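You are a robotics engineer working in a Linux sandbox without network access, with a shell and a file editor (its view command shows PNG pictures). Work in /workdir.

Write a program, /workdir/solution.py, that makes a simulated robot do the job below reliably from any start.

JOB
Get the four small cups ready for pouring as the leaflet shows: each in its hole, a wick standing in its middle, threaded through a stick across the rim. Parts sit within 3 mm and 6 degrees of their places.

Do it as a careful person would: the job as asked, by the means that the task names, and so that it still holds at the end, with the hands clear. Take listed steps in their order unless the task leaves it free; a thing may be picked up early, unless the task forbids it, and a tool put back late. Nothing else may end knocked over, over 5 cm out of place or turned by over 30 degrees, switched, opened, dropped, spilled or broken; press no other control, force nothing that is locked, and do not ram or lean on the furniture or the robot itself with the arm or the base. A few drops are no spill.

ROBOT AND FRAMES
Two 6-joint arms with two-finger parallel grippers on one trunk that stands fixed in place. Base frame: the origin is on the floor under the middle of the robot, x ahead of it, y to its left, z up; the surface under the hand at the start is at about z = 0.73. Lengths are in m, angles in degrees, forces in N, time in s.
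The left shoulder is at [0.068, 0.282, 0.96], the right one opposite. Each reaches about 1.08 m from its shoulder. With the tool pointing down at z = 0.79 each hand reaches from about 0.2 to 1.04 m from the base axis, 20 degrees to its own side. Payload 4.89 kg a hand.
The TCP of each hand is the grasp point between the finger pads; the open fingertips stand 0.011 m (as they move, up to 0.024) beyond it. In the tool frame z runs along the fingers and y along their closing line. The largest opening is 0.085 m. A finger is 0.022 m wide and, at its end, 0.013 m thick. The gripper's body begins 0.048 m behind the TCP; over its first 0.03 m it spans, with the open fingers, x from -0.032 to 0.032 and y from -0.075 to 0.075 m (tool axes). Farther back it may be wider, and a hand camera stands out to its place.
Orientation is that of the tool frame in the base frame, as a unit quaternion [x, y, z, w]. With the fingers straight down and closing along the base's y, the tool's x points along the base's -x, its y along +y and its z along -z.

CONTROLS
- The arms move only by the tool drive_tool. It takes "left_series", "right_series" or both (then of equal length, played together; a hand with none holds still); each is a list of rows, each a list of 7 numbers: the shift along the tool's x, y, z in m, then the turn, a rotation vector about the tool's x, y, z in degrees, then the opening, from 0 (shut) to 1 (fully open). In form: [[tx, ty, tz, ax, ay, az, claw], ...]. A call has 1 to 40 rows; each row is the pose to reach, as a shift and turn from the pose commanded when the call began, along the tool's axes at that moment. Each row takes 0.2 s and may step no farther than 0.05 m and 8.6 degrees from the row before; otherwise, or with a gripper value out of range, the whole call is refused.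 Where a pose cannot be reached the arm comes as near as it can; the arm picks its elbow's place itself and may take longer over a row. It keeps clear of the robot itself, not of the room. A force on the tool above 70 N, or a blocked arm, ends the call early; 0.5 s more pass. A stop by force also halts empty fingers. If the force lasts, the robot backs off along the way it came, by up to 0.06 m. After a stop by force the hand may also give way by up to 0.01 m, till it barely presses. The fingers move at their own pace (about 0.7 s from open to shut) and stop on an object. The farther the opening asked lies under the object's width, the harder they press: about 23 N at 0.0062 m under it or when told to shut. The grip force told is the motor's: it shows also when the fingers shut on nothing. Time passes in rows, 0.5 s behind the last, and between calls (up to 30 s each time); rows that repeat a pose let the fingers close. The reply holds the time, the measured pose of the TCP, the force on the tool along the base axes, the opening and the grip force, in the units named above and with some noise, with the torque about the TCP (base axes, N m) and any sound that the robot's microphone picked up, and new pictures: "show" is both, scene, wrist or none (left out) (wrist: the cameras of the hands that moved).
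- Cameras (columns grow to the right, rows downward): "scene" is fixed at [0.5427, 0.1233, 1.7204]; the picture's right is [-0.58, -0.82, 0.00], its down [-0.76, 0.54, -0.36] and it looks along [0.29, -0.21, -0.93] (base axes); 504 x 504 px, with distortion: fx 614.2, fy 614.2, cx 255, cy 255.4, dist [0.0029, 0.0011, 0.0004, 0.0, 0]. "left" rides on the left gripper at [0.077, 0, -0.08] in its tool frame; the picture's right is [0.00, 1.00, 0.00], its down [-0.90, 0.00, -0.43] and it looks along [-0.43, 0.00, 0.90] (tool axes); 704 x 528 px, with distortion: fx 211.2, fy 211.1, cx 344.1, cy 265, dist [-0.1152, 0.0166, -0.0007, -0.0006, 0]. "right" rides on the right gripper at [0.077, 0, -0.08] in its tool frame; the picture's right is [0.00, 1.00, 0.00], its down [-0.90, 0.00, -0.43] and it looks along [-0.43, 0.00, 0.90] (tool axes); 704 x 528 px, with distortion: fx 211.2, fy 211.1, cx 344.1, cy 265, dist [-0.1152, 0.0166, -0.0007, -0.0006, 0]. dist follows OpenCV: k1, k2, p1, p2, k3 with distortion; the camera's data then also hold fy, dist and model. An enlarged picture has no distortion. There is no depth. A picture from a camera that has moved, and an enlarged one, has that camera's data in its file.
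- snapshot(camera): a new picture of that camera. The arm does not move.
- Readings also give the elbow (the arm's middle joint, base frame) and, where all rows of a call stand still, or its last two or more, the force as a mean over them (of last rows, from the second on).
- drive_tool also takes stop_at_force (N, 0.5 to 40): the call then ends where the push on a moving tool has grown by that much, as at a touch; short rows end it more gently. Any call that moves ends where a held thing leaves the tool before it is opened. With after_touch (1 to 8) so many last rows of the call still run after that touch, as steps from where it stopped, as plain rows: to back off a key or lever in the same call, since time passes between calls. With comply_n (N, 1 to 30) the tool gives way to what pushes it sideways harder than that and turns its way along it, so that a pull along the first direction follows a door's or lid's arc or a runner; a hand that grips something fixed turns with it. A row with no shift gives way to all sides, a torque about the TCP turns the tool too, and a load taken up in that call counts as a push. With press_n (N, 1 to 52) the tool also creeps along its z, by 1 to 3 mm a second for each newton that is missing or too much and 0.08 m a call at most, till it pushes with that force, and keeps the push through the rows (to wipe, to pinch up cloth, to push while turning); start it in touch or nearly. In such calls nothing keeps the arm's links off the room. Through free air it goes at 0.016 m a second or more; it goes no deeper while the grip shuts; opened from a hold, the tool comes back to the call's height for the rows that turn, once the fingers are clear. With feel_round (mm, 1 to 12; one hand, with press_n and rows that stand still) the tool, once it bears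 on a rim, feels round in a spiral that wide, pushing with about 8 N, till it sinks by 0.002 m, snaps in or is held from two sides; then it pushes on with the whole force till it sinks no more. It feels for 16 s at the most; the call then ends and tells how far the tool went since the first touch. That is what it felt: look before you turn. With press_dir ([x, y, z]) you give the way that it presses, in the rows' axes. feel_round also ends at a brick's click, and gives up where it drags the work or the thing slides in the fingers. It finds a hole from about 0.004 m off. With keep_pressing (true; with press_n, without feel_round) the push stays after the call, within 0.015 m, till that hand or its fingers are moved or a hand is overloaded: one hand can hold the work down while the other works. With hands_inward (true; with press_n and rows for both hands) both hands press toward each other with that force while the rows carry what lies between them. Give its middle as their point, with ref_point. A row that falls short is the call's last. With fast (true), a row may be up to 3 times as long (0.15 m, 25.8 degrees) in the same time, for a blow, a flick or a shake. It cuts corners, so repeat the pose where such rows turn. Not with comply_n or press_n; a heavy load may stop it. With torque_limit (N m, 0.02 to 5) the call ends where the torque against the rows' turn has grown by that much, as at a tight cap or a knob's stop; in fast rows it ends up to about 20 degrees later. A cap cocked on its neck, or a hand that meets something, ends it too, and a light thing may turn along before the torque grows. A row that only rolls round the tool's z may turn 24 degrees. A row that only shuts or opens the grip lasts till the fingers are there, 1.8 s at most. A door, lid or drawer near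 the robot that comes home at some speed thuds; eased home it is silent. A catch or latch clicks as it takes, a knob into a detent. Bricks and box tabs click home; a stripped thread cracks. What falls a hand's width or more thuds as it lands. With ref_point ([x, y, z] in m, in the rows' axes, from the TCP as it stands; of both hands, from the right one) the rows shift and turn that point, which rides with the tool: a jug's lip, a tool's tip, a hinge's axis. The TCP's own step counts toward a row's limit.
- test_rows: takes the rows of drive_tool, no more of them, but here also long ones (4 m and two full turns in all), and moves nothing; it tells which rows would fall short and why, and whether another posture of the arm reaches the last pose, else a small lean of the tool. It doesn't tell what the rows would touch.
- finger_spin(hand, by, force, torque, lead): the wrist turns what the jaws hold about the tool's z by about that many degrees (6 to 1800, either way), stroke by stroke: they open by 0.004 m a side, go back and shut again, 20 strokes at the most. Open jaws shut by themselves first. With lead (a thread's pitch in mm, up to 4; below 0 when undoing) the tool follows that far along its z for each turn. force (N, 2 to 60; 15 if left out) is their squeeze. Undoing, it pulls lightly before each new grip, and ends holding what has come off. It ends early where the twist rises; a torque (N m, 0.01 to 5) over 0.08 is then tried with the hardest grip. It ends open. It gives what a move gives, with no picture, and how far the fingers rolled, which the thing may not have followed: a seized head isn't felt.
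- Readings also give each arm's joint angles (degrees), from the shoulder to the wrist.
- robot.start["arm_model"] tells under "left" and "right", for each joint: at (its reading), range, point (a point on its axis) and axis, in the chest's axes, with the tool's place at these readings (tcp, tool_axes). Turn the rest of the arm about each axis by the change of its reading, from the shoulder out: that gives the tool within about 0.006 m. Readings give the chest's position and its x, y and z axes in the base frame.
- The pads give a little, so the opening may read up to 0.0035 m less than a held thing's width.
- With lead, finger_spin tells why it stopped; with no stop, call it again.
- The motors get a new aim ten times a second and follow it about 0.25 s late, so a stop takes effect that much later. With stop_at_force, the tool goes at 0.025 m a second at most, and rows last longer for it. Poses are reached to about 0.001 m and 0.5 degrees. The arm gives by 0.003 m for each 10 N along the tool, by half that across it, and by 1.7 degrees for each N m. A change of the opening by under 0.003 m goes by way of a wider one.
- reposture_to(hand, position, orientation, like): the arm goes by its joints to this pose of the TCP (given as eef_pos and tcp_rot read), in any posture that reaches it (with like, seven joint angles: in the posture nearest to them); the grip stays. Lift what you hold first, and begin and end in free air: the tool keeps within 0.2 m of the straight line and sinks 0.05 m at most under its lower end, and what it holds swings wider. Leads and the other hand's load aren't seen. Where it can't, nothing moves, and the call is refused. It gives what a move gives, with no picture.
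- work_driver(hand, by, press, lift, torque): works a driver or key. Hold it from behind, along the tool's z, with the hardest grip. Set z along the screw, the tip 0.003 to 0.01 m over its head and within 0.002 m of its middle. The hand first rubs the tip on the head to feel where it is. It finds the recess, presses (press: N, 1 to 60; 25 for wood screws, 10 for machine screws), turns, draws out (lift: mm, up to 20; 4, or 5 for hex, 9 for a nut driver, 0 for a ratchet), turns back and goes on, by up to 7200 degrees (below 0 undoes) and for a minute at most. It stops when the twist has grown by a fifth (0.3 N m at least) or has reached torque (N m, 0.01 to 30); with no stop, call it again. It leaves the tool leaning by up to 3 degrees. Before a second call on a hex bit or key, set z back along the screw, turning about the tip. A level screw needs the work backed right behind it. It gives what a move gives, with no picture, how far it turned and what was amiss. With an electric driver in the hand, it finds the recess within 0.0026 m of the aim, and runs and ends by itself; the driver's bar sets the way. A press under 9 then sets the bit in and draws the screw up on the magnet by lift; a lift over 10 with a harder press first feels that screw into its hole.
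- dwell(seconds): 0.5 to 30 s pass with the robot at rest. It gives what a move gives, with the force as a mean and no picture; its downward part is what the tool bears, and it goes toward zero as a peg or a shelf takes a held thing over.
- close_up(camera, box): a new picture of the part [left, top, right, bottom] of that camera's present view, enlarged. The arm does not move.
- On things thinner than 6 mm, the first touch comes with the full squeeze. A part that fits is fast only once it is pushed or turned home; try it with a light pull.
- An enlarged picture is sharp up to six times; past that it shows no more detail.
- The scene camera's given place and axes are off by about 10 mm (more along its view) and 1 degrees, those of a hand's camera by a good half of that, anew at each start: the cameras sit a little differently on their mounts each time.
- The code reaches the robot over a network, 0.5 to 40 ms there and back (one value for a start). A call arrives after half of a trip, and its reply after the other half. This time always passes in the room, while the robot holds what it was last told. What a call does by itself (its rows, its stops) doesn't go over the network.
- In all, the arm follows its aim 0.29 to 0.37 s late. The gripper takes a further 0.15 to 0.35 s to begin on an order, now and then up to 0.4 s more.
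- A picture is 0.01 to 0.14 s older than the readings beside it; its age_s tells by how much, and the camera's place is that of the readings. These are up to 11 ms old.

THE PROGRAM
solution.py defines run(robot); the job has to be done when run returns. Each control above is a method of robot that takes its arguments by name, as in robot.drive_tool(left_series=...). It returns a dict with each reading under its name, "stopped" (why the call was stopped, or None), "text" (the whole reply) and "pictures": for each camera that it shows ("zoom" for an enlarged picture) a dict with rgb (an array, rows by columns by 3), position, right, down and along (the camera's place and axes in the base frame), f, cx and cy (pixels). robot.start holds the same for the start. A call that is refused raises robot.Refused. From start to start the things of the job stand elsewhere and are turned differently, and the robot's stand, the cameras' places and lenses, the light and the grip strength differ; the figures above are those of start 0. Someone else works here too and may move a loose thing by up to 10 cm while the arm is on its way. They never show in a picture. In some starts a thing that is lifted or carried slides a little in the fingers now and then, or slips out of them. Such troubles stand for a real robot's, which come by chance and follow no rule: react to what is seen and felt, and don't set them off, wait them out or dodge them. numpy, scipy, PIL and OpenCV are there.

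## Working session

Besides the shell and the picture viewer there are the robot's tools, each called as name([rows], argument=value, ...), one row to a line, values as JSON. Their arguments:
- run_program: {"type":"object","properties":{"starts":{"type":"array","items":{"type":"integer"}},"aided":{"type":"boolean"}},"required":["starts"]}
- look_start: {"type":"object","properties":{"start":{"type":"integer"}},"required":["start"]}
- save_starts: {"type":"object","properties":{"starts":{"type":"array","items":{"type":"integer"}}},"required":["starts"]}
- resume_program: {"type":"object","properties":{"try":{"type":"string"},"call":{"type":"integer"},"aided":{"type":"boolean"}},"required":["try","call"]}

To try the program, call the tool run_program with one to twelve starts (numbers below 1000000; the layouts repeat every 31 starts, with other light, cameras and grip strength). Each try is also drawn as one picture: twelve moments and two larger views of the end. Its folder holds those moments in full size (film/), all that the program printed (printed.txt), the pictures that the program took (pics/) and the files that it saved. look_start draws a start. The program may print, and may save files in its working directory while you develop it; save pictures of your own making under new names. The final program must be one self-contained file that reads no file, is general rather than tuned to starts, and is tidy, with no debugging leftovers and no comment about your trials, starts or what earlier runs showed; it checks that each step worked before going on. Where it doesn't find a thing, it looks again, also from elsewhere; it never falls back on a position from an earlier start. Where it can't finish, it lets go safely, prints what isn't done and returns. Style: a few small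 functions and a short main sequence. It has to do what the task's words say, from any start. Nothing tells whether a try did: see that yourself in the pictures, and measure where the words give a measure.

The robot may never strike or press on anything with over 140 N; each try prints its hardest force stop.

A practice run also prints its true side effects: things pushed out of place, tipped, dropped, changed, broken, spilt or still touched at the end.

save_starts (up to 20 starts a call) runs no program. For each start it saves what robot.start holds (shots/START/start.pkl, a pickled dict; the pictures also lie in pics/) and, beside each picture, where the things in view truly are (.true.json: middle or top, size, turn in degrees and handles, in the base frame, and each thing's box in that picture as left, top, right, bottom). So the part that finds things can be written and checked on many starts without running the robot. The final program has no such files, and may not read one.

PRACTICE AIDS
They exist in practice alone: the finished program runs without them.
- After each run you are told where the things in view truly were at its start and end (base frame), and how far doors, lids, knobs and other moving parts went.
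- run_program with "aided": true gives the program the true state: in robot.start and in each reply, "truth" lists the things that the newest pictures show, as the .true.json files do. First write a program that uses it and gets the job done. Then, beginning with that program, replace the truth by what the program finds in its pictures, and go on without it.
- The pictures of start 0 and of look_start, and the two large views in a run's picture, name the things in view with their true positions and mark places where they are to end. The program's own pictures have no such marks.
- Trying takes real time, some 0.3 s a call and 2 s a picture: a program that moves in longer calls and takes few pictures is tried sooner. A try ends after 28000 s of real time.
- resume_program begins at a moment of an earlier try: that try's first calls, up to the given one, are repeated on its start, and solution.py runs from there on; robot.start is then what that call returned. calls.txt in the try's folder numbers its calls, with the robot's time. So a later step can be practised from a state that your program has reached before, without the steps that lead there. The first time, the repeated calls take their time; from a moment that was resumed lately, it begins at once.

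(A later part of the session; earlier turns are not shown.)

```bash
cd /workdir; ls; wc -l src/*.py; cat build.sh; cat src/10_base.py
```

```text
base.py
build.sh
dev.py
dev_collect.py
dims.py
dv.py
e1.py
e2.py
e3.py
e4.py
e5.py
e6.py
e7.py
e8.py
e9.py
ed.py
ev.sh
exp1.py
explore.py
lg.py
lg.sh
mont.py
o1.txt
o2.txt
pics
runs
shots
solution.py
src
src_v1
src_v2
src_v3
src_v4
src_v5
start0
stop1.py
t1.py
t10.py
t11.py
t12.py
t13.py
t14.py
t15.py
t16.py
t17.py
t18.py
t19.py
t2.py
t20.py
t21.py
t22.py
t23.py
t24.py
t25.py
t26.py
t27.py
t3.py
t4.py
t5.py
t6.py
t7.py
t8.py
t9.py
t_b.py
t_cal.py
t_cal2.py
tab.py
tp.py
tq.py
v
x_cup.py
x_drag.py
x_drop.py
x_reach.py
  308 src/10_base.py
  214 src/20_view.py
  300 src/30_things.py
  147 src/40_find.py
  364 src/50_bench.py
  167 src/60_plan.py
  223 src/70_do.py
 1723 total
#!/bin/bash
cd /workdir
if [ "$1" = final ]; then cat src/*.py > solution.py; else cat src/*.py dev.py $1 > solution.py; fi
python3 -c "import solution" && wc -l solution.py
"""Get four paper cups ready for pouring: cups into the holder, a wick into each, a stick over each wick.

Lengths are in metres, angles in degrees, and a pose is a 4 x 4 matrix in the base frame.
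"""
import copy
import functools
import itertools
from collections import namedtuple

import cv2
import numpy as np
from scipy.optimize import linprog
from scipy.spatial.transform import Rotation

UP = np.array([0.0, 0.0, 1.0])


class Setback(Exception):
    """A step did not work out."""


# ---------------------------------------------------------------- geometry

def shift(x=0.0, y=0.0, z=0.0):
    pose = np.eye(4)
    pose[:3, 3] = x, y, z
    return pose


def turn(x=0.0, y=0.0, z=0.0):
    """The pose that turns by a rotation vector."""
    pose = np.eye(4)
    pose[:3, :3] = cv2.Rodrigues(np.radians([x, y, z]))[0]
    return pose


def yaws(*bounds):
    """The turns about z through a range of angles."""
    return [turn(z=angle) for angle in np.arange(*bounds)]


def rotation_vector(pose):
    return Rotation.from_matrix(pose[:3, :3]).as_rotvec(degrees=True)


def inverse(pose):
    return np.linalg.inv(pose)


def apply(pose, points):
    return points @ pose[:3, :3].T + pose[:3, 3]


def placed(pose, position):
    """The same orientation at another position."""
    return shift(*(position - pose[:3, 3])) @ pose


def nudged(pose, change):
    """A pose shifted by change[:3] and turned about its origin by change[3:] radians, in base axes."""
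    return placed(turn(*np.degrees(change[3:])) @ pose, pose[:3, 3] + change[:3])


def difference(pose, other):
    """The change that nudges another pose into a pose."""
    return np.r_[(pose - other)[:3, 3], np.radians(rotation_vector(pose @ inverse(other)))]


def unit(vectors):
    return vectors / (np.linalg.norm(vectors, axis=-1, keepdims=True) + 1e-12)


def angle_between(a, b):
    return np.degrees(np.arccos(np.clip(unit(a) @ unit(b), -1, 1)))


def heading(vector):
    return np.degrees(np.arctan2(vector[1], vector[0]))


def pointing(axis):
    """A turn that takes z onto an axis and keeps y level."""
    return turn(z=heading(axis)) @ turn(y=angle_between(axis, UP))


def wrapped(angle, period=360):
    return (angle + period / 2) % period - period / 2


def apart(a, b):
    """The level distance between two poses."""
    return np.linalg.norm(a[:2, 3] - b[:2, 3])


def ring(radius, z=0.0, count=48):
    """Points on a level circle about the z axis, and the outward direction at each."""
    angles = (np.arange(count) + 0.5) * 2 * np.pi / count
    outward = np.c_[np.cos(angles), np.sin(angles), np.zeros(count)]
    return radius * outward + z * UP, outward


def block(half_x, half_y, low, high):
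    """The corners of a box about the z axis."""
    return np.array(list(itertools.product((-half_x, half_x), (-half_y, half_y), (low, high))))


# ---------------------------------------------------------------- the arms

FULL_OPENING = 0.085
POINTING_DOWN = turn(y=180)
CAMERA_MOUNT = shift(0.077, 0, -0.08) @ turn(z=90) @ turn(x=-25.5)
SHOULDERS = {"left": np.array([0.06, 0.42, 0.96]), "right": np.array([0.06, -0.42, 0.96])}
TOOL_LENGTH, WRIST_OFFSET, WRIST_LINK, ARM_RADIUS = 0.242, 0.134, 0.1, 0.075
LONGEST_STRETCH, DEEPEST_DIP = 0.812, 0.05
PARKING, ARMS_APART = np.array([0.38, 0.38, 1.02]), 0.26


def tool_frame(yaw=0.0, pitch=0.0):
    """Fingers down with the camera behind them, facing along yaw and swung forward by pitch."""
    return turn(z=yaw) @ POINTING_DOWN @ turn(y=-pitch)


def yaw_and_lean(pose):
    """Split a tool's orientation into its yaw and the lean that follows, as a rotation vector."""
    axis = -pose[:3, 2]
    lean = unit(np.cross(UP, axis)) * angle_between(UP, axis)
    return heading(-(turn(*-lean) @ pose)[:3, 0]), lean


def straight_way(start, goal, step):
    """Tool poses along a straight line; the yaw never passes round behind the wrist."""
    (yaw0, lean0), (yaw1, lean1) = yaw_and_lean(start), yaw_and_lean(goal)
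    travel, swing = goal[:3, 3] - start[:3, 3], np.hypot(yaw1 - yaw0, np.linalg.norm(lean1 - lean0))
    count = int(max(np.linalg.norm(travel) / step, swing / 7.5)) + 1
    return [placed(turn(*(lean0 + t * (lean1 - lean0))) @ tool_frame(yaw0 + t * (yaw1 - yaw0)),
                   start[:3, 3] + t * travel) for t in np.arange(1, count + 1) / count]


def way_out(tool):
    """The most upward direction in which open fingers slide off what lies between them."""
    return unit(UP - tool[2, 1] * tool[:3, 1])


def fingertip(width):
    """How far the fingertips stand beyond the TCP at an opening."""
    return np.sqrt(0.0575 ** 2 - (width / 2 - 0.0057) ** 2) - 0.033


def finger_parts(width):
    """The fingers and their links as wedges of eight corners each, in the tool frame."""
    gap, tip = width / 2, fingertip(width)
    slices = [(tip, 0.011, gap, gap + 0.008), (tip - 0.004, 0.011, gap, gap + 0.008),
              (tip - 0.007, 0.011, gap, gap + 0.014), (tip - 0.036, 0.011, gap, gap + 0.016),
              (tip - 0.041, 0.02, gap, gap + 0.033), (-0.05, 0.02, gap, 0.075)]
    return [np.array([[x, side * y, z] for z, half, inner, outer in pair
                      for x in (-half, half) for y in (inner, outer)])
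            for side in (-1, 1) for pair in zip(slices, slices[1:])]


def skin(corners, spacing):
    """Points all over the faces of a wedge or box of eight corners."""
    points = corners.reshape(2, 2, 2, 3)
    for axis in range(3):
        count = int(np.linalg.norm(np.diff(points, axis=axis), axis=-1).max() / spacing) + 2
        points = np.linspace(points.take(0, axis), points.take(1, axis), count, axis=axis)
    on_face = np.ones(points.shape[:3], bool)
    on_face[1:-1, 1:-1, 1:-1] = False
    return points[on_face]


GRIPPER_BODY = np.r_[skin(block(0.036, 0.078, -0.08, -0.047), 0.02), skin(block(0.045, 0.045, -0.17, -0.08), 0.045),
                     skin(block(0.04, 0.03, -0.12, -0.062) + [0.068, 0, 0], 0.02),
                     skin(block(0.06, 0.06, -0.3, -0.17), 0.065)]


@functools.cache
def gripper_points(width):
    fingers = [skin(part, 0.0058 if part[:, 2].min() > -0.03 else 0.02) for part in finger_parts(width)]
    return np.unique(np.concatenate([*fingers, GRIPPER_BODY]).round(5), axis=0)


class Hand:
    """One arm with its gripper and its camera."""

    def __init__(self, robot, side):
        self.robot, self.side, self.sign = robot, side, np.sign(SHOULDERS[side][1])
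        self.reply = robot.start
        self.commanded = self.pose
        self.lens = robot.start["pictures"][side]
        self.asked_width = min(self.width, FULL_OPENING)
        self.mount_error, self.calibrated = np.eye(4), False
        self.place_errors, self.wall = [], -np.inf
        self.load, self.load_in_tool, self.grip = None, None, None

    @property
    def width(self):
        return self.reply[self.side + "_width"]

    @property
    def pose(self):
        rotation = Rotation.from_quat(self.reply[self.side + "_tcp_rot"]).as_rotvec(degrees=True)
        return shift(*self.reply[self.side + "_eef_pos"]) @ turn(*rotation)

    @property
    def outline(self):
        """Points on the gripper and on what it holds, in the tool frame."""
        points = gripper_points(round(self.asked_width, 3))
        return points if self.load is None else np.r_[points, apply(self.load_in_tool, self.load.hull)]

    def facing(self, position):
        """The yaw in which the arm points at a position."""
        return heading(position - SHOULDERS[self.side])

    def reaches(self, pose):
        wrist = pose[:3, 3] - TOOL_LENGTH * pose[:3, 2] - SHOULDERS[self.side]
        aside = np.arcsin(min(1.0, WRIST_OFFSET / np.hypot(*wrist[:2]))) * self.sign
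        swing = np.arctan2(wrist[1], wrist[0]) + aside
        ahead = np.array([np.cos(swing), np.sin(swing), 0])
        link = unit(pose[2, 2] * -ahead + pose[:3, 2] @ ahead * UP)
        forearm_end = wrist - WRIST_LINK * link
        outermost = SHOULDERS[self.side][1] + min(forearm_end @ ahead * ahead[1], wrist[1]) - ARM_RADIUS
        other_hand = PARKING * [1, -self.sign, 1] - SHOULDERS[self.side]
        return (0.3 < np.hypot(forearm_end @ ahead, forearm_end[2]) < LONGEST_STRETCH
                and forearm_end[2] > -DEEPEST_DIP and outermost > self.wall
                and all(np.hypot(*(joint - other_hand)[:2]) > ARMS_APART for joint in (wrist, forearm_end))
                and angle_between(link, -pose[:3, 0]) < 150 and abs(yaw_and_lean(pose)[0]) < 165)

    def drive(self, poses, width=None, **options):
        """Play tool poses as rows, and tell whether they were stopped early.

        Rows count from the commanded pose. The joints' friction leaves each reading a little off it, so its
        estimate follows the readings only in part, unless the arm has set it anew.
        """
        widths = np.broadcast_to(self.asked_width if width is None else width, len(poses))
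        steps, self.asked_width = inverse(self.commanded) @ poses, widths[-1]
        rows = [np.r_[step[:3, 3], rotation_vector(step), np.clip(width / FULL_OPENING, 0, 1)].tolist()
                for step, width in zip(steps, widths)]
        try:
            self.reply = self.robot.drive_tool(**{self.side + "_series": rows}, **options)
        except self.robot.Refused as refusal:
            raise Setback(f"a move of the {self.side} hand was refused: {refusal}") from None
        miss = difference(self.pose, poses[-1])
        fell_short = np.linalg.norm(miss[:3]) > 0.004 or "out of reach" in self.reply["text"]
        anew = self.reply["stopped"] or "press_n" in options or fell_short
        self.commanded = self.pose if anew else nudged(poses[-1], miss / 4)
        return bool(self.reply["stopped"])

    def follow(self, goals, step, width=None, **options):
        """Go through the goals in turn and come to rest at the last; tell whether a stop came first."""
        legs = zip((self.commanded, *goals), goals)
        way = [pose for start, goal in legs for pose in straight_way(start, goal, step)]
        parts = [way[first:first + 38] for first in range(0, len(way), 38)]
        return any(self.drive(rows + rows[-1:] * 2, width, **options) for rows in parts)

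    def move(self, *goals, width=None):
        """Go through free air. A hand that holds nothing goes on when it is told that a thing has left it."""
        stopped = self.follow(goals, 0.045, width)
        if stopped and self.load is None and "left the tool" in self.reply["stopped"]:
            nearest = np.argmin([np.linalg.norm((goal - self.pose)[:3, 3]) for goal in goals])
            stopped = self.follow(goals[nearest:], 0.045, width)
        if stopped:
            raise Setback(f"the {self.side} hand was stopped: {self.reply['stopped']}")

    def feel_towards(self, goal, step=0.004):
        """Go slowly to a goal, and tell whether a touch ended the way."""
        return self.follow([goal], step, stop_at_force=2.0)

    def settle(self, goal, point, tolerance):
        """Come down to a goal afresh until a point that rides on the tool is well over its place."""
        for _ in range(6):
            if apart(self.pose @ point, goal @ point) < tolerance:
                break
            self.move(shift(z=0.002) @ goal, goal)

    def set_width(self, width):
        self.drive([self.commanded] * 3, width)

    def close_to(self, width, steps):
        """Close the fingers, the last of the way in small steps so as not to dent a soft thing."""
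        if steps > 1:
            self.drive([self.commanded] * steps, np.linspace(width + 0.007, width, steps))
        self.set_width(width)

    def pinches(self):
        """Whether something keeps the fingers from closing; a soft thing may take a second reading to feel."""
        for _ in range(2):
            if (self.width > self.asked_width + 0.0012
                    or self.asked_width > 0 and self.reply[self.side + "_gripper_force"] > 0.35):
                return True
            self.set_width(self.asked_width)
        return False

    def photograph(self, points):
        """An enlarged picture from the hand's camera that takes in the points."""
        seen = apply(inverse(self.pose @ CAMERA_MOUNT @ self.mount_error), points)
        seen[:, 2] = np.maximum(seen[:, 2], 0.02)
        lens, size = self.lens, np.array(self.lens["rgb"].shape[1::-1])
        matrix = np.array([[lens["f"], 0, lens["cx"]], [0, lens.get("fy", lens["f"]), lens["cy"]], [0, 0, 1]])
        pixels = cv2.projectPoints(seen, np.zeros(3), np.zeros(3), matrix, lens.get("dist"))[0][:, 0]
        middle = np.clip((pixels.min(0) + pixels.max(0)) / 2, size / 8, size * 7 / 8)
        half = np.maximum(np.ptp(pixels, axis=0) / 2, size / 12)
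        box = np.r_[np.maximum(middle - half, 0), np.minimum(middle + half, size)]
        picture = self.robot.close_up(camera=self.side, box=[int(v) for v in box])["pictures"]["zoom"]
        axes = Rotation.from_matrix(np.c_[picture["right"], picture["down"], picture["along"]])
        camera = shift(*picture["position"]) @ turn(*axes.as_rotvec(degrees=True))
        self.place_errors.append((camera @ inverse(CAMERA_MOUNT) - self.pose)[:3, 3])
        camera = shift(*-np.median(self.place_errors, axis=0)) @ camera
        return View(picture, self, camera @ inverse(CAMERA_MOUNT))
```

```bash
cd /workdir; cat src/60_plan.py
```

```text
# ---------------------------------------------------------------- planning

Carry = namedtuple("Carry", "hand thing grip start goal station cost")
Drag = namedtuple("Drag", "hand thing grip start end way")


def leeway(bench, hand, thing, pose, grip):
    """How much room a hand has when it holds a thing at a pose with a grip; none if that is out of its reach."""
    tool = pose @ grip.tool
    if not hand.reaches(tool):
        return 0.0
    underlay = [other for other in bench.things if isinstance(thing, Stick) and isinstance(other, Cup)
                and pose[2, 3] > other.body[:, 2].max() - 0.002 and other.overlaps(apply(pose, thing.hull))]
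    room = bench.room(tool, grip.opening, [thing, *underlay])
    outline = np.r_[gripper_points(grip.opening), apply(inverse(grip.tool), thing.hull)]
    return room if room > 0 and hand.reaches(bench.raised(tool, outline)) else 0.0


def stance(bench, hand, thing, pose, grip):
    """The best spin of a thing at a pose for a hand to hold it with a grip, as (cost, spun pose)."""
    options = []
    for spin in thing.spins:
        tool = pose @ spin @ grip.tool
        if tool[2, 2] < -0.5 and abs(tool[2, 1]) < 0.4:
            options.append((abs(yaw_and_lean(tool)[0] - hand.facing(tool[:3, 3])) / 150, pose @ spin))
    best = np.inf, None
    for twist, spun in sorted(options, key=lambda option: option[0]):
        room = leeway(bench, hand, thing, spun, grip) if twist + 0.7 < best[0] else 0.0
        if room > 0.0008 and twist + 0.003 / room < best[0]:
            best = twist + 0.003 / room, spun
    return best


def direct_plan(bench, thing, goal, station=None, limit=9.0):
    """The cheapest way to carry a thing to a goal in one grip, or None."""
    best = None
    for grip in bench.grips(thing):
        for hand in bench.hands:
            if grip.cost + 1.5 < limit:
                start_cost, start = stance(bench, hand, thing, thing.pose, grip)
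                goal_cost, end = stance(bench, hand, thing, goal, grip) if start is not None else (np.inf, None)
                if grip.cost + start_cost + goal_cost < limit:
                    limit = grip.cost + start_cost + goal_cost
                    best = Carry(hand, thing, grip, start, end, station, limit)
    return best


def is_free(bench, thing, pose, margin):
    """Whether a thing at a pose keeps a margin from the holder and from all other things."""
    body = apply(pose, thing.hull)
    return all(other.clearance(body).min() > margin and not other.overlaps(body)
               for other in [bench.holder, *bench.things] if other is not thing)


def resting_places(bench, thing):
    """Free poses on the board, or on the strip of table before it, in which a thing rests; upright and near first."""
    poses = []
    for (x, level), y in itertools.product(((0.055, 0), (-0.14, -Board.height)), np.arange(-0.15, 0.26, 0.08)):
        for attitude in thing.attitudes:
            hull = apply(attitude, thing.hull)
            offset = [x, y, level] - np.r_[hull.mean(axis=0)[:2], hull[:, 2].min()]
            if level == 0 or attitude is thing.attitudes[0] and np.ptp(hull[:, 0]) < 0.065:
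                poses.append(bench.board.pose @ shift(*offset) @ attitude)
    return sorted((pose for pose in poses if is_free(bench, thing, pose, 0.012)),
                  key=lambda pose: apart(pose, thing.pose) - pose[2, 2])


def holds_at(bench, thing, pose, count=8):
    """The best few ways for each hand to hold a thing at a pose, as (cost, hand, grip, spun pose)."""
    found = []
    for grip in bench.grips(thing):
        for hand in bench.hands:
            if sum(option[1] is hand for option in found) < count:
                cost, spun = stance(bench, hand, thing, pose, grip)
                found += [(grip.cost + cost, hand, grip, spun)] if spun is not None else []
    return sorted(found, key=lambda option: option[0])


def relay_plan(bench, thing, goal):
    """The cheapest way to put a thing down where a new grip can take it to the goal, or None."""
    firsts, seconds, best = holds_at(bench, thing, thing.pose), holds_at(bench, thing, goal), None
    for rest in resting_places(bench, thing) if firsts and seconds else []:
        onward = next((cost + more for cost, hand, grip, _ in seconds
                       for more in [stance(bench, hand, thing, rest, grip)[0]] if more < np.inf), np.inf)
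        for cost, hand, grip, start in firsts:
            if cost + onward + 0.7 < (best.cost if best else np.inf):
                more, end = stance(bench, hand, thing, rest, grip)
                total = cost + more + onward + apart(rest, thing.pose) + apart(rest, goal)
                if total < (best.cost if best else np.inf):
                    best = Carry(hand, thing, grip, start, end, None, total)
    return best


def slide(bench, stick, length, angle):
    """The poses of a stick that is drawn flat along the ground and off the board's edge, or None if it is blocked."""
    level = min(bench.table, bench.board.position[2], key=lambda z: abs(z - stick.body[:, 2].min()))
    flat = shift(*stick.position[:2], level + Stick.thickness / 2) @ turn(z=heading(stick.pose[:3, 0]))
    poses = [flat @ shift(*part * turn(z=angle)[:3, 0]) for part in np.linspace(0, length, 9)]
    overlaps = [np.sum(bench.board.clearance(apply(pose, Stick.hull) + 0.001 * UP) < 0) for pose in poses]
    if (overlaps[-3] or np.any(np.diff(overlaps) > 0) or not all(is_free(bench, stick, at, 0.002) for at in poses[2:])
            or poses[-1][0, 3] < min(flat[0, 3], bench.board.position[0] - Board.half[0] - 0.03)):
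        return None
    return [shift(z=Board.height * (overlap > 0)) @ pose for pose, overlap in zip(poses, overlaps)]


def drag_plan(bench, stick):
    """A way to draw a stick aside under the fingertips to where it lies flat and can be gripped, or None.

    A stick lags behind the fingers, so they go farther than it has to.
    """
    easy_grips = [grip for grip in stick.grips if grip.cost < 3][::3]
    for motion in itertools.product((0.013, 0.03, 0.06, 0.09), both_ways(90) + both_ways(45, 135) + both_ways(0, 15, 165, 180)):
        way = slide(bench, stick, *motion)
        if way and any(leeway(bench, hand, stick, way[-3] @ spin, grip) > 0.003
                       for grip, hand, spin in itertools.product(easy_grips, bench.hands, stick.spins)):
            for press, hand, spin in itertools.product(stick.presses, bench.hands[::-1], stick.spins):
                tools = [pose @ spin @ turn(z=90) @ press.tool for pose in way]
                if abs(yaw_and_lean(tools[0])[0] - hand.facing(stick.position)) < 100 and all(
                        hand.reaches(tool) and bench.room(tool, press.opening, [stick]) > 0.0015 for tool in tools):
                    start = shift(z=(way[-1] - way[0])[2, 3]) @ tools[0]
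                    return Drag(hand, stick, press, start, tools[-1], way)
    return None


def clearing_plan(bench, thing):
    """A way to put a thing well aside, or None."""
    rests = [rest for rest in resting_places(bench, thing) if apart(rest, thing.pose) > 0.12 and rest[2, 2] > 0.9]
    return next(filter(None, (direct_plan(bench, thing, rest) for rest in rests[:6])), None)


def candidates(bench, kind):
    """The loose things of a kind, each with a station that it is meant for; one at a station stays there."""
    things = [thing for thing in bench.loose if isinstance(thing, kind)]
    if kind is Cup:
        return [(thing, CUP_ORDER.index(thing.colour)) for thing in things]
    places = {index: bench.place_for(kind, index) for index in bench.lacking(kind)}
    near = [(thing, index) for thing in things for index in places if apart(thing.pose, places[index]) < 0.03]
    farthest = max(places, key=lambda index: sum(apart(places[index], thing.pose) for thing in things))
    return near or [(thing, farthest) for thing in things]


def in_the_way(bench, thing, index):
    """The loose things that lie over a thing or at its place."""
    place = apply(bench.place_for(Cup, index), Cup.hull)
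    return [other for other in bench.loose if other is not thing
            and (other.overlaps(place) or other.overlaps(thing.body) and other.middle[2] > thing.middle[2])]


def next_plan(bench, kind):
    """The best next move towards placing the things of a kind, or None."""
    pairs = sorted(candidates(bench, kind), key=lambda pair: not pair[0].examined)
    free = [(thing, bench.place_for(kind, index), index) for thing, index in pairs
            if not in_the_way(bench, thing, index)]
    best = None
    for thing, goal, index in free:
        best = direct_plan(bench, thing, goal, index, best.cost - 0.4 if best else 9.0) or best
    if best and kind is Stick and best.thing.drags < 4 and leeway(bench, best.hand, best.thing, best.start,
                                                                  best.grip) < 0.002:
        best = drag_plan(bench, best.thing) or best
    blockers = [other for pair in pairs for other in in_the_way(bench, *pair)]
    blockers += [other for other in bench.loose for thing, _, _ in free if 0 < apart(other.pose, thing.pose) < 0.09]
    detours = itertools.chain((relay_plan(bench, thing, goal) for thing, goal, _ in free),
                              (drag_plan(bench, thing) for thing, _, _ in free if kind is Stick),
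                              (clearing_plan(bench, other) for other in blockers))
    return best or next(filter(None, detours), None)
```

```bash
cd /workdir; cat src/70_do.py
```

```text
# ---------------------------------------------------------------- handling

def approach(bench, hand, thing, tool, width):
    """Bring the fingers just short of a pose at a thing, and tell whether the thing has kept its place."""
    near, before = shift(*0.026 * way_out(tool)) @ tool, thing.body
    bench.travel(hand, bench.raised(tool, gripper_points(width)), width)
    if hand.feel_towards(near):
        raise Setback(f"the way to the {thing.name} is blocked")
    if not relocate(bench, thing, [hand.photograph(surroundings(before, 0.008))], LEVEL):
        raise Setback(f"the {thing.name} is not where it was")
    thing.examined = thing.clearance(before).max() < 0.0028
    return thing.examined


def pick(bench, plan):
    """Grip a thing and lift it; tell whether it was still there to be gripped."""
    hand, thing, grip = plan.hand, plan.thing, plan.grip
    tool = plan.start @ grip.tool
    out = way_out(tool)
    if not approach(bench, hand, thing, tool, grip.opening):
        return False
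    hand.settle(shift(*0.026 * out) @ tool, np.eye(4), 0.001)
    on_ground = bench.over_ground(apply(tool, hand.outline)) < 0.0015
    if hand.feel_towards(shift(*0.004 * out) @ tool) or (
            hand.feel_towards(shift(*-0.003 * on_ground * out) @ tool, 0.001) and hand.pose[2, 3] > tool[2, 3] + 0.002):
        raise Setback(f"the fingers met something beside the {thing.name}")
    hand.close_to(grip.squeeze, 10 if isinstance(thing, Cup) else 1)
    if not hand.pinches():
        hand.set_width(grip.opening)
        raise Setback(f"the fingers missed the {thing.name}")
    in_tool = inverse(hand.pose) @ plan.start
    hand.load, hand.load_in_tool, hand.grip = thing, shift(y=(inverse(grip.tool) - in_tool)[1, 3]) @ in_tool, grip
    if isinstance(thing, Stick):
        thing.anchor = shift(x=apply(grip.tool, fingertip(hand.width) * UP)[0])
    bench.loose.remove(thing)
    bench.withdraw(hand, UP if bench.holder.overlaps(thing.body) else out)
    return True


def check_load(bench, hand, points=np.zeros((0, 3))):
    """Measure how the held thing sits in the fingers, in a view that also takes in the points."""
    thing = hand.load
    thing.pose = hand.pose @ hand.load_in_tool
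    if isinstance(thing, Cup):
        thing.narrowing = np.clip(hand.width / thing.firm_width, 0.935, 1.0)
    view = hand.photograph(np.r_[surroundings(thing.body, 0.008), points])
    if not (relocate(bench, thing, [view], thing.held_slack, thing.jolted) and hand.pinches()):
        raise Setback(f"the {thing.name} is not in the fingers as it was")
    hand.load_in_tool = inverse(view.tool) @ thing.pose
    hand.grip = hand.grip._replace(tool=inverse(hand.load_in_tool))
    return view


def aim(bench, hand, goal, index):
    """Measure the held thing and, at a station, its place in one view; gives the tool's pose for the goal."""
    thing = hand.load
    if index is None or isinstance(thing, Stick):
        check_load(bench, hand)
    else:
        base = bench.stations[index].get(Cup, bench.holder)
        view = check_load(bench, hand, apply(bench.place_for(Cup, index), block(0.04, 0.05, 0.02, 0.02)))
        relocate(bench, base, [view], UPRIGHT)
        goal = placed(goal, bench.place_for(type(thing), index)[:3, 3])
    tool = goal @ hand.grip.tool
    if isinstance(thing, Stick):
        overhang = apply(goal, Stick.hull)[:, 2].min() - apply(tool, hand.outline)[:, 2].min()
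        tool = shift(z=overhang + 0.0005) @ tool
    elif bench.room(tool, hand.grip.opening, [thing]) <= 0:
        raise Setback(f"the {thing.name} has slid too far in the fingers")
    return tool


def put(bench, hand, goal, index=None):
    """Set the held thing down at a goal, which may be its place at a station."""
    thing = hand.load
    entry, last_stop, deepest = (shift(z=height) for height in thing.stops)
    check_load(bench, hand)
    centring = np.eye(4)
    if isinstance(thing, Stick) and index is not None:
        wick, (yaw, lean) = bench.stations[index][Wick], yaw_and_lean(goal @ hand.grip.tool)
        if not relocate(bench, wick, look_closely(bench, hand, wick.body, yaw, max(-lean[1], 0)), wick.slack):
            raise Setback("a wick no longer stands in its cup")
        goal = placed(goal, bench.place_for(Stick, index)[:3, 3])
        inward = (bench.place_for(Cup, index) - goal)[:2, 3]
        centring = shift(*unit(inward) * min(np.linalg.norm(inward), 0.0008))
    tool = goal @ hand.grip.tool
    bench.travel(hand, bench.raised(entry @ tool, hand.outline, UP))
    for _ in range(4):
        if hand.feel_towards(entry @ tool):
            raise Setback(f"the way down for the {thing.name} is blocked")
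        tool = aim(bench, hand, goal, index)
        if np.abs(rotation_vector(inverse(hand.pose) @ tool)).max() > 2 or apart(hand.pose, tool) > 0.003:
            continue
        if not hand.feel_towards(last_stop @ tool):
            hand.settle(last_stop @ tool, hand.load_in_tool, 0.0005)
            hand.feel_towards(deepest @ centring @ tool, 0.0015)
        if hand.pose[2, 3] < tool[2, 3] + 0.012:
            return release(bench, hand)
        hand.move(placed(hand.pose, np.r_[hand.pose[:2, 3], (entry @ tool)[2, 3]]))
    raise Setback(f"the {thing.name} does not go into its place")


def release(bench, hand):
    thing, hand.load = hand.load, None
    thing.pose, thing.examined = hand.pose @ hand.load_in_tool, False
    thing.narrowing, thing.anchor = 1.0, np.eye(4)
    bench.loose.append(thing)
    hand.set_width(hand.grip.opening)
    bench.withdraw(hand)


def carry(bench, plan):
    """Take a thing to its goal, and look how it sits if that is at a station."""
    try:
        if not pick(bench, plan):
            return
        put(bench, plan.hand, plan.goal, plan.station)
    except Setback:
        bench.failed_grips.append(plan.grip)
        raise
    if plan.station is not None and not inspect(bench, plan.hand, plan.station):
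        raise Setback("a thing is gone from its station")


def drag(bench, plan):
    """Press a stick down with the fingertips, draw it along, and see how far it has come."""
    hand, stick = plan.hand, plan.thing
    if not approach(bench, hand, stick, plan.start, plan.grip.opening):
        return
    if not hand.feel_towards(shift(z=-0.004) @ plan.start, 0.002):
        raise Setback("the fingertips missed the stick")
    end = shift(z=(hand.commanded - plan.start)[2, 3]) @ plan.end
    hand.follow([end], 0.0013, press_n=4.0, press_dir=(-hand.commanded[2, :3]).tolist())
    bench.withdraw(hand)
    stick.drags += 1
    offsets = [at[:3, 3] - plan.way[0][:3, 3] for at in plan.way[::2]]
    examine(bench, hand, stick, plan.way + [shift(*offset[:2]) @ stick.pose for offset in offsets])


def let_go(bench):
    """Bring the hands into free air, after setting down in a free place what they hold."""
    for hand in bench.hands:
        bench.withdraw(hand, UP if hand.load else None)
        if hand.load is not None and hand.pinches():
            hand.load.pose = hand.pose @ hand.load_in_tool
            for rest in resting_places(bench, hand.load):
                spun = stance(bench, hand, hand.load, rest, hand.grip)[1]
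                if spun is not None:
                    bench.travel(hand, bench.raised(spun @ hand.grip.tool, hand.outline, UP))
                    hand.feel_towards(shift(z=-0.005) @ spun @ hand.grip.tool)
                    release(bench, hand)
                    break
        if hand.load is not None:
            hand.load = None
            hand.set_width(hand.grip.opening)


# ---------------------------------------------------------------- the job

MOST_SETBACKS_IN_A_ROW, MOST_MOVES = 10, 250


def advance(bench, kind):
    """Make one move towards placing the things of a kind."""
    plan = next_plan(bench, kind)
    if plan is None:
        raise Setback(f"no {kind.__name__.lower()} is found that can be taken")
    if not plan.thing.examined:
        examine(bench, plan.hand, plan.thing)
    elif isinstance(plan, Drag):
        drag(bench, plan)
    else:
        carry(bench, plan)


def work(bench):
    """Place all cups, then all wicks, then all sticks, until a last look finds every station right."""
    setbacks, most_settled, informed = 0, 0, False
    for _ in range(MOST_MOVES):
        try:
            if not informed:
                let_go(bench)
                survey(bench)
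                informed = True
            if not bench.lacking(Stick) and not all(inspect(bench, bench.at_work, k) for k in range(len(CUP_ORDER))):
                raise Setback("a thing is gone from its station")
            kind = next((kind for kind in KINDS if bench.lacking(kind)), None)
            if kind is None:
                return
            if sum(map(len, bench.stations)) > most_settled:
                setbacks, most_settled = 0, sum(map(len, bench.stations))
            advance(bench, kind)
        except Setback as setback:
            setbacks, informed = setbacks + 1, False
            if setbacks > MOST_SETBACKS_IN_A_ROW:
                raise
            print(f"Looking again: {setback}.")
    raise Setback("too many moves were needed")


def finish(bench):
    """Let go, take the hands away and tell what is not done."""
    for step in (let_go, *(functools.partial(Bench.park, hand=hand) for hand in bench.hands)):
        try:
            step(bench)
        except Setback as setback:
            print(f"While clearing the hands: {setback}.")
    for colour, station in zip(CUP_ORDER, bench.stations):
        for kind in KINDS:
            if kind not in station:
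                print(f"Not done: the {kind.__name__.lower()} at the {colour} cup's hole.")


def run(robot):
    bench = Bench(robot)
    try:
        get_bearings(bench)
        work(bench)
    except Setback as setback:
        print(f"Giving up: {setback}.")
    finish(bench)
```

```bash
cd /workdir; cat src/50_bench.py
```

```text
# ---------------------------------------------------------------- the bench

KINDS = (Cup, Wick, Stick)
CUP_ORDER = ("orange", "green", "blue", "yellow")
SURFACE_AT_START = 0.73
FREE_AIR = 0.127
ROOM_TO_THE_RIGHT = 0.64
SEARCH_SPOTS = ((0.76, 0.0), (0.7, 0.12), (0.8, -0.12), (0.62, -0.05), (0.85, 0.2))
SWEEP_OFFSETS = ((0, 0), (-0.11, 0.02), (0.04, 0.05), (-0.05, -0.06))


class Bench:
    """What is known of the table and the things on it. A station holds the things that are settled at one hole."""

    def __init__(self, robot):
        self.hands = [Hand(robot, side) for side in ("left", "right")]
        self.holder, self.board, self.leaflet = Holder(), Board(), Leaflet()
        self.loose, self.stations = [], [{} for _ in CUP_ORDER]
        self.at_work, self.sweep_offsets, self.failed_grips = None, itertools.cycle(SWEEP_OFFSETS), []

    @property
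    def table(self):
        return SURFACE_AT_START if self.holder.pose is None else self.holder.position[2] - Holder.height - Board.height

    @property
    def things(self):
        return self.loose + [thing for station in self.stations for thing in station.values()]

    def lacking(self, kind):
        """The stations that still lack a kind of thing."""
        return [index for index, station in enumerate(self.stations) if kind not in station]

    def place_for(self, kind, index):
        """Where a kind of thing belongs at a station, given what stands there already."""
        place = self.holder.pose @ Holder.holes[index] @ shift(z=kind.rise - Holder.hole_depth)
        if kind is Wick:
            place[:2, 3] = (place[:2, 3] + self.stations[index][Cup].position[:2]) / 2
        if kind is Stick:
            place[:2, 3] = apply(self.stations[index][Wick].pose, Wick.length * UP)[:2]
        return place

    def near(self, index):
        """The loose things at a station."""
        return [thing for thing in self.loose if apart(shift(*thing.middle), self.place_for(Cup, index)) < 0.03]

    def missing(self, kind):
        """How many things of a kind are not accounted for."""
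        return len(self.stations) - sum(isinstance(thing, kind) for thing in self.things)

    def grips(self, thing):
        """The grips for a thing, cheapest first; each failure makes a grip dearer, so that another is tried."""
        return sorted((grip._replace(cost=grip.cost + 0.5 * sum(grip.tool is other.tool for other in self.failed_grips))
                       for grip in thing.grips), key=lambda grip: grip.cost)

    def over_ground(self, points):
        return min(points[:, 2].min() - self.table, self.board.clearance(points).min())

    def room(self, tool, width, spared):
        """How much room the gripper has at a pose and on its way out of it. Fingertips may graze the ground."""
        points = apply(tool, gripper_points(width))
        ground = min(self.over_ground(points + 0.004 * UP), 0.004 + 4 * self.over_ground(points))
        if ground <= 0:
            return ground
        swept = (points + np.outer([0, 0.012, 0.03, 0.06], way_out(tool))[:, None]).reshape(-1, 3)
        swept = swept[swept[:, 2] < self.table + FREE_AIR]
        near = [thing for thing in self.things if thing not in spared and apart(thing.pose, tool) < 0.2]
        return min(ground, self.leaflet.clearance(points).min() - 0.004,
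                   *(thing.clearance(swept).min(initial=1.0) for thing in [self.holder, *near]))

    def raised(self, tool, outline, direction=None):
        """A tool pose drawn back until an outline that rides on it hangs in the free air above all things."""
        direction = way_out(tool) if direction is None else direction
        lack = self.table + FREE_AIR - (outline @ tool[2, :3] + tool[2, 3]).min()
        return shift(*direction * max(lack, 0) / direction[2]) @ tool

    def leaflet_gap(self, hand, tool):
        return 1.0 if self.leaflet.pose is None else self.leaflet.clearance(apply(tool, hand.outline)).min()

    def withdraw(self, hand, direction=None):
        """Take a hand up into the free air, gently at first."""
        direction = way_out(hand.commanded) if direction is None else direction
        top = self.raised(hand.commanded, hand.outline, direction)
        way = straight_way(hand.commanded, top, 0.008)
        hand.move(*way[:6], top)

    def travel(self, hand, goal, width=None):
        """Take a hand through the free air to a pose, once the other hand is out of the way."""
        if self.at_work not in (None, hand):
            self.park(self.at_work)
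        self.at_work, start = hand, self.raised(hand.commanded, hand.outline)
        way = [self.raised(pose, hand.outline, UP) for pose in straight_way(start, goal, 0.038)]
        way = [shift(x=-1.3 * max(0.015 - self.leaflet_gap(hand, pose), 0)) @ pose for pose in way[:-1]]
        hand.move(start, *way, goal, width=width)

    def park(self, hand):
        self.at_work = None
        self.travel(hand, shift(*PARKING * [1, hand.sign, 1]) @ tool_frame())
        self.at_work = None

    def go_and_look(self, hand, target, distance, points, yaw=0.0, pitch=0.0):
        """A view of points from a pose that shows a target clear of the fingers, swung forward as need be."""
        for swing in np.arange(pitch, 50, 4):
            tool = tool_frame(yaw, swing)
            sight = (tool @ turn(y=-12))[:3, 2]
            tool = placed(tool, target - distance * sight - (tool @ CAMERA_MOUNT)[:3, 3])
            tool = self.raised(tool, hand.outline, -sight)
            if hand.reaches(tool) and self.leaflet_gap(hand, tool) > 0.015:
                self.travel(hand, tool)
                return hand.photograph(points)
        raise Setback(f"the {hand.side} hand finds no place to look from")

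    def screened(self, view, thing):
        """The view without what other things hide of a thing."""
        view = copy.copy(view)
        if view.hand.load not in (None, thing):
            view.hide(apply(view.tool @ view.hand.load_in_tool, view.hand.load.hull), 0.002)
        for other in self.things:
            if isinstance(other, Wick) or other is thing:
                continue
            if isinstance(other, Stick):
                view.hide(other.body - 0.003 * UP, 0.002)
            elif other.clearance(thing.middle[None])[0] < 0:
                view.hide(other.body, 0.0005, other.mouth)
            elif thing is self.holder or (np.linalg.norm(other.middle - view.eye)
                                          < np.linalg.norm(thing.middle - view.eye)):
                view.hide(other.body, 0.001)
        return view


# ---------------------------------------------------------------- looking round

def find_holder(bench, hand, spot):
    """Look for the holder about a spot on the table."""
    area = Area((*spot, SURFACE_AT_START + Board.height + Holder.height), (0.2, 0.35), 0.002)
    view = bench.go_and_look(hand, area.centre, 0.36, area.centre + block(0.16, 0.32, 0, 0))
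    starts = match_outline(view, bench.holder, area, yaws(-90, 90, 3), 3)
    share, pose = best_fit(bench.holder, starts, [view], 0.006, slack=(0.02, 0.02, 0.02, 0.03, 0.03, 0.3))
    if share < 0.25:
        raise Setback("the holder is not seen")
    bench.holder.pose = shift(*view.onto_level(pose[:3, 3], area.centre[2])) @ turn(z=heading(pose[:3, 0]))
    bench.hands[1].wall = bench.holder.position[1] - ROOM_TO_THE_RIGHT


def calibrate_camera(bench, hand):
    """Calibrate a hand's camera on the holder, seen from several sides."""
    holder, target = bench.holder, bench.holder.position + [0, hand.sign * 0.04, 0]
    frame = target + block(0.06, 0.15, 0, 0)
    views = [bench.go_and_look(hand, target, distance, frame, hand.sign * yaw, pitch)
             for distance, yaw, pitch in ((0.22, -60, 10), (0.22, 0, 30), (0.22, 45, -10), (0.33, 0, 0))]
    pose = calibrate(hand, holder, views)
    hand.calibrated = support(holder, pose, views)[0] > 0.35
    if not hand.calibrated:
        hand.mount_error = np.eye(4)
        raise Setback(f"the {hand.side} camera could not be calibrated")
    holder.pose = pose


def get_bearings(bench):
    """Find the holder and calibrate both cameras on it; start over from elsewhere if that fails."""
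    bench.park(bench.hands[1])
    for spot in SEARCH_SPOTS:
        try:
            find_holder(bench, bench.hands[0], spot)
            for hand in bench.hands:
                calibrate_camera(bench, hand)
            return
        except Setback as setback:
            print(f"Looking again: {setback}.")
    raise Setback("the holder was not found")


def sweep(bench, hand, offset):
    """Six views of the hand's half of the table: from above on the way out, slanting ones on the way back."""
    middle, views = np.r_[bench.holder.position[:2] + np.multiply(offset, [1, hand.sign]), bench.table], []
    for ahead, pitch, order in ((0.06, 0, 1), (0.16, 26, -1)):
        for aside in (0.05, 0.2, 0.35)[::order]:
            target = middle + [ahead, hand.sign * aside, 0]
            views.append(bench.go_and_look(hand, target, 0.31, target + block(0.19, 0.2, 0, 0), 0, pitch))
    return views


def find_fixtures(bench, views, area):
    """Find the holder, the board and the leaflet anew in the views of a sweep, and tell whether all are known."""
    behind = Area(area.centre + [0.18, 0, 0], (0.14, area.half[1]), area.step)
    for thing, lookouts, where in ((bench.holder, views[:6:3], area.raised(Board.height + Holder.height)),
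                                   (bench.board, views[:6:3], area.raised(Board.height)),
                                   (bench.leaflet, views[8::3], behind.raised(0.003))):
        share, pose = find_level(thing, lookouts, views, where)
        if share > 0.25 and (thing.pose is None or apart(pose, thing.pose) > 0.002):
            thing.pose = pose
    return bench.board.pose is not None and bench.leaflet.pose is not None


def find_fallen_wicks(bench, views, area):
    """The wicks that have come to rest in any attitude. The print of the leaflet is left out of account."""
    views, found = [copy.copy(view) for view in views], []
    for view in views:
        view.hide(bench.leaflet.body, 0.004)
    for starts in guess_fallen_wicks(views, area, [thing for thing in bench.things if not isinstance(thing, Cup)]):
        wick = Wick(starts[0])
        screened = [bench.screened(view, wick) for view in views]
        share, pose = best_fit(wick, starts, screened, 0.003)
        if share > 0.57 and support(Tab(), pose, screened)[0] > 0.3 and pose[2, 3] < bench.holder.position[2] + 0.012:
            found.append((share, pose))
    return distinct(Wick, found, 0)


def take_stock(bench, views, area):
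    """Add to the loose things what the views of a sweep show of those that are missing."""
    for colour in CUP_ORDER:
        if not any(isinstance(thing, Cup) and thing.colour == colour for thing in bench.things):
            admit(bench, find_cup(colour, views, area))
    if bench.missing(Stick):
        admit(bench, find_sticks(bench, views, area))
    if bench.missing(Wick):
        admit(bench, find_wicks(views, area))
    if bench.missing(Wick):
        admit(bench, find_fallen_wicks(bench, views, area))


def admit(bench, things):
    """Add things that a sweep shows, unless they are known already. A wick is so thin that it takes a close look."""
    for thing in things:
        if bench.missing(type(thing)) and not any(coincide(thing, other) for other in bench.things):
            bench.loose.append(thing)
            let_rest(bench, thing)
            if isinstance(thing, Wick):
                try:
                    examine(bench, min(bench.hands, key=lambda hand: -hand.sign * thing.position[1]), thing)
                except Setback:
                    bench.loose.remove(thing)


def survey(bench):
    """Check the stations and find all other things anew; look again from elsewhere while something is missing."""
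    stations = range(len(CUP_ORDER))
    bench.loose = [thing for index in stations for thing in bench.near(index)]
    for index in stations:
        if bench.stations[index] or bench.near(index):
            inspect(bench, bench.at_work, index)
    area = Area(np.r_[bench.holder.position[:2] + [0.09, -0.09], bench.table], (0.24, 0.5), 0.001)
    for offset in itertools.islice(bench.sweep_offsets, 3):
        hands = sorted(bench.hands, key=lambda hand: hand is not bench.at_work)
        first, second = (sweep(bench, hand, offset) for hand in hands)
        views = first[:3] + second[:3] + first[3:] + second[3:]
        if find_fixtures(bench, views, area):
            take_stock(bench, views, area)
            if not any(map(bench.missing, KINDS)):
                break
    if bench.board.pose is None or bench.leaflet.pose is None:
        raise Setback("the board or the leaflet was not found")
    for index in stations:
        if not all(thing.examined for thing in bench.near(index)):
            inspect(bench, bench.at_work, index)


def bedded(bench, stick):
    """The pose in which a stick would rest on the table, the board and its rails."""
    underside = apply(stick.pose, Stick.underside)
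    heights = bench.table + sum(rise * (bench.board.clearance(underside * [1, 1, 0] + level * UP) < 0) for rise, level in (
        (Board.height, bench.board.position[2] - 0.001), (Board.rail_size[-1], bench.board.position[2] + 0.001)))
    terms = np.insert(underside[:, :2] - underside[:, :2].mean(axis=0), 2, 1, axis=1)
    *slopes, height = linprog(UP, -terms, -heights, bounds=(None, None)).x
    normal = unit(UP - [*slopes, 0])
    level = nudged(stick.pose, np.r_[0, 0, 0, np.cross(stick.pose[:3, 2], normal)])
    return placed(level, np.r_[stick.position[:2], height + normal[2] * Stick.thickness / 2])


def let_rest(bench, thing):
    """Take out of a measured pose the small tilt and gap that a thing at rest on the ground cannot have."""
    axis = thing.pose[:3, 2]
    if isinstance(thing, Stick):
        rest = bedded(bench, thing)
        if angle_between(axis, rest[:3, 2]) < 7 and abs(rest[2, 3] - thing.position[2]) < 0.003:
            thing.pose = rest
        return
    thing.pose = shift(*thing.position) @ (np.eye(4) if angle_between(axis, UP) < 3 else pointing(axis))
    gap = bench.over_ground(thing.body)
    if abs(gap) < 0.003:
        thing.pose = shift(z=-gap) @ thing.pose


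def surroundings(points, margin):
    return (points[:, None] + block(margin, margin, 0, 0)).reshape(-1, 3)


def look_closely(bench, hand, points, yaw=None, pitch=8.0):
    """Two near views of some points, from their left and from their right."""
    middle = points.mean(axis=0)
    yaw = hand.facing(middle) if yaw is None else yaw
    across = 0.04 * turn(z=yaw)[:3, 1]
    nearer = 1 if (hand.pose[:3, 3] - middle) @ across > 0 else -1
    return [bench.go_and_look(hand, middle + side * across, 0.19, surroundings(points, 0.02), yaw, pitch)
            for side in (nearer, -nearer)]


def measure(bench, thing, views, starts, slack):
    """The best fit of a thing to what the views show of it, as (support, pose)."""
    return best_fit(thing, starts, [bench.screened(view, thing) for view in views], 0.003, thing.plain, slack=slack)


def relocate(bench, thing, views, slack, starts=None):
    """Measure a thing that is about where it was, or at one of some other poses, and tell whether it is there."""
    share, pose = measure(bench, thing, views, [thing.pose] if starts is None else starts, slack)
    if share > thing.doubtful:
        thing.pose = pose
    return share > thing.doubtful


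def examine(bench, hand, thing, starts=None):
    """Measure a loose thing from near by."""
    points = np.concatenate([apply(pose, thing.hull) for pose in starts or [thing.pose]])
    if not relocate(bench, thing, look_closely(bench, hand, points), thing.slack, starts or thing.jolted):
        raise Setback(f"the {thing.name} is not where it was")
    let_rest(bench, thing)
    thing.examined = True


def relocate_at(bench, thing, views, seat):
    """Measure a thing at a station: level at its proper height, unless another pose fits the views far better."""
    level = shift(*thing.position[:2], seat[2, 3] + thing.rise) @ turn(z=heading(thing.pose[:3, 0]))
    share, pose = measure(bench, thing, views, [level], LEVEL)
    if share < thing.plain:
        other = measure(bench, thing, views, thing.jolted, thing.slack)
        share, pose = other if other[0] > share + 0.08 else (share, pose)
    if share > thing.doubtful:
        thing.pose = pose
    return share > thing.doubtful


def sits_right(bench, thing, index, tolerance):
    """Whether a measured thing is in its place at a station."""
    station, seat = bench.stations[index], bench.place_for(Cup, index)
    if KINDS.index(type(thing)) != len(station) or isinstance(thing, Cup) and thing.colour != CUP_ORDER[index]:
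        return False
    if isinstance(thing, Stick):
        skew = min(angle_between(thing.pose[:3, 0], sign * seat[:3, 0]) for sign in (1, -1))
    else:
        skew = angle_between(thing.pose[:3, 2], UP)
    centres = (seat, station[Cup].pose) if isinstance(thing, Wick) else (seat,)
    return (skew < 4.5 and abs(thing.position[2] - seat[2, 3] - thing.rise) < 0.003
            and all(apart(shift(*thing.middle), centre) < tolerance for centre in centres))


def inspect(bench, hand, index):
    """Measure all that is at a station, and tell whether all was seen. What sits right there is settled."""
    station, seat = bench.stations[index], bench.place_for(Cup, index)
    views = look_closely(bench, hand, apply(seat, block(0.035, 0.035, 0.02, 0.08)), pitch=0)
    relocate(bench, bench.holder, views, LEVEL)
    settled = list(station.values())
    bench.loose += settled
    station.clear()
    present = sorted(bench.near(index), key=lambda thing: KINDS.index(type(thing)))
    for thing in sorted(present, key=lambda thing: not isinstance(thing, Stick)):
        thing.examined = relocate_at(bench, thing, views, seat)
        if not thing.examined:
            bench.loose.remove(thing)
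    for thing in present:
        if thing.examined and sits_right(bench, thing, index, 0.0029 if thing in settled else thing.tolerance):
            bench.loose.remove(thing)
            station[type(thing)] = thing
    return all(thing.examined for thing in present)
```

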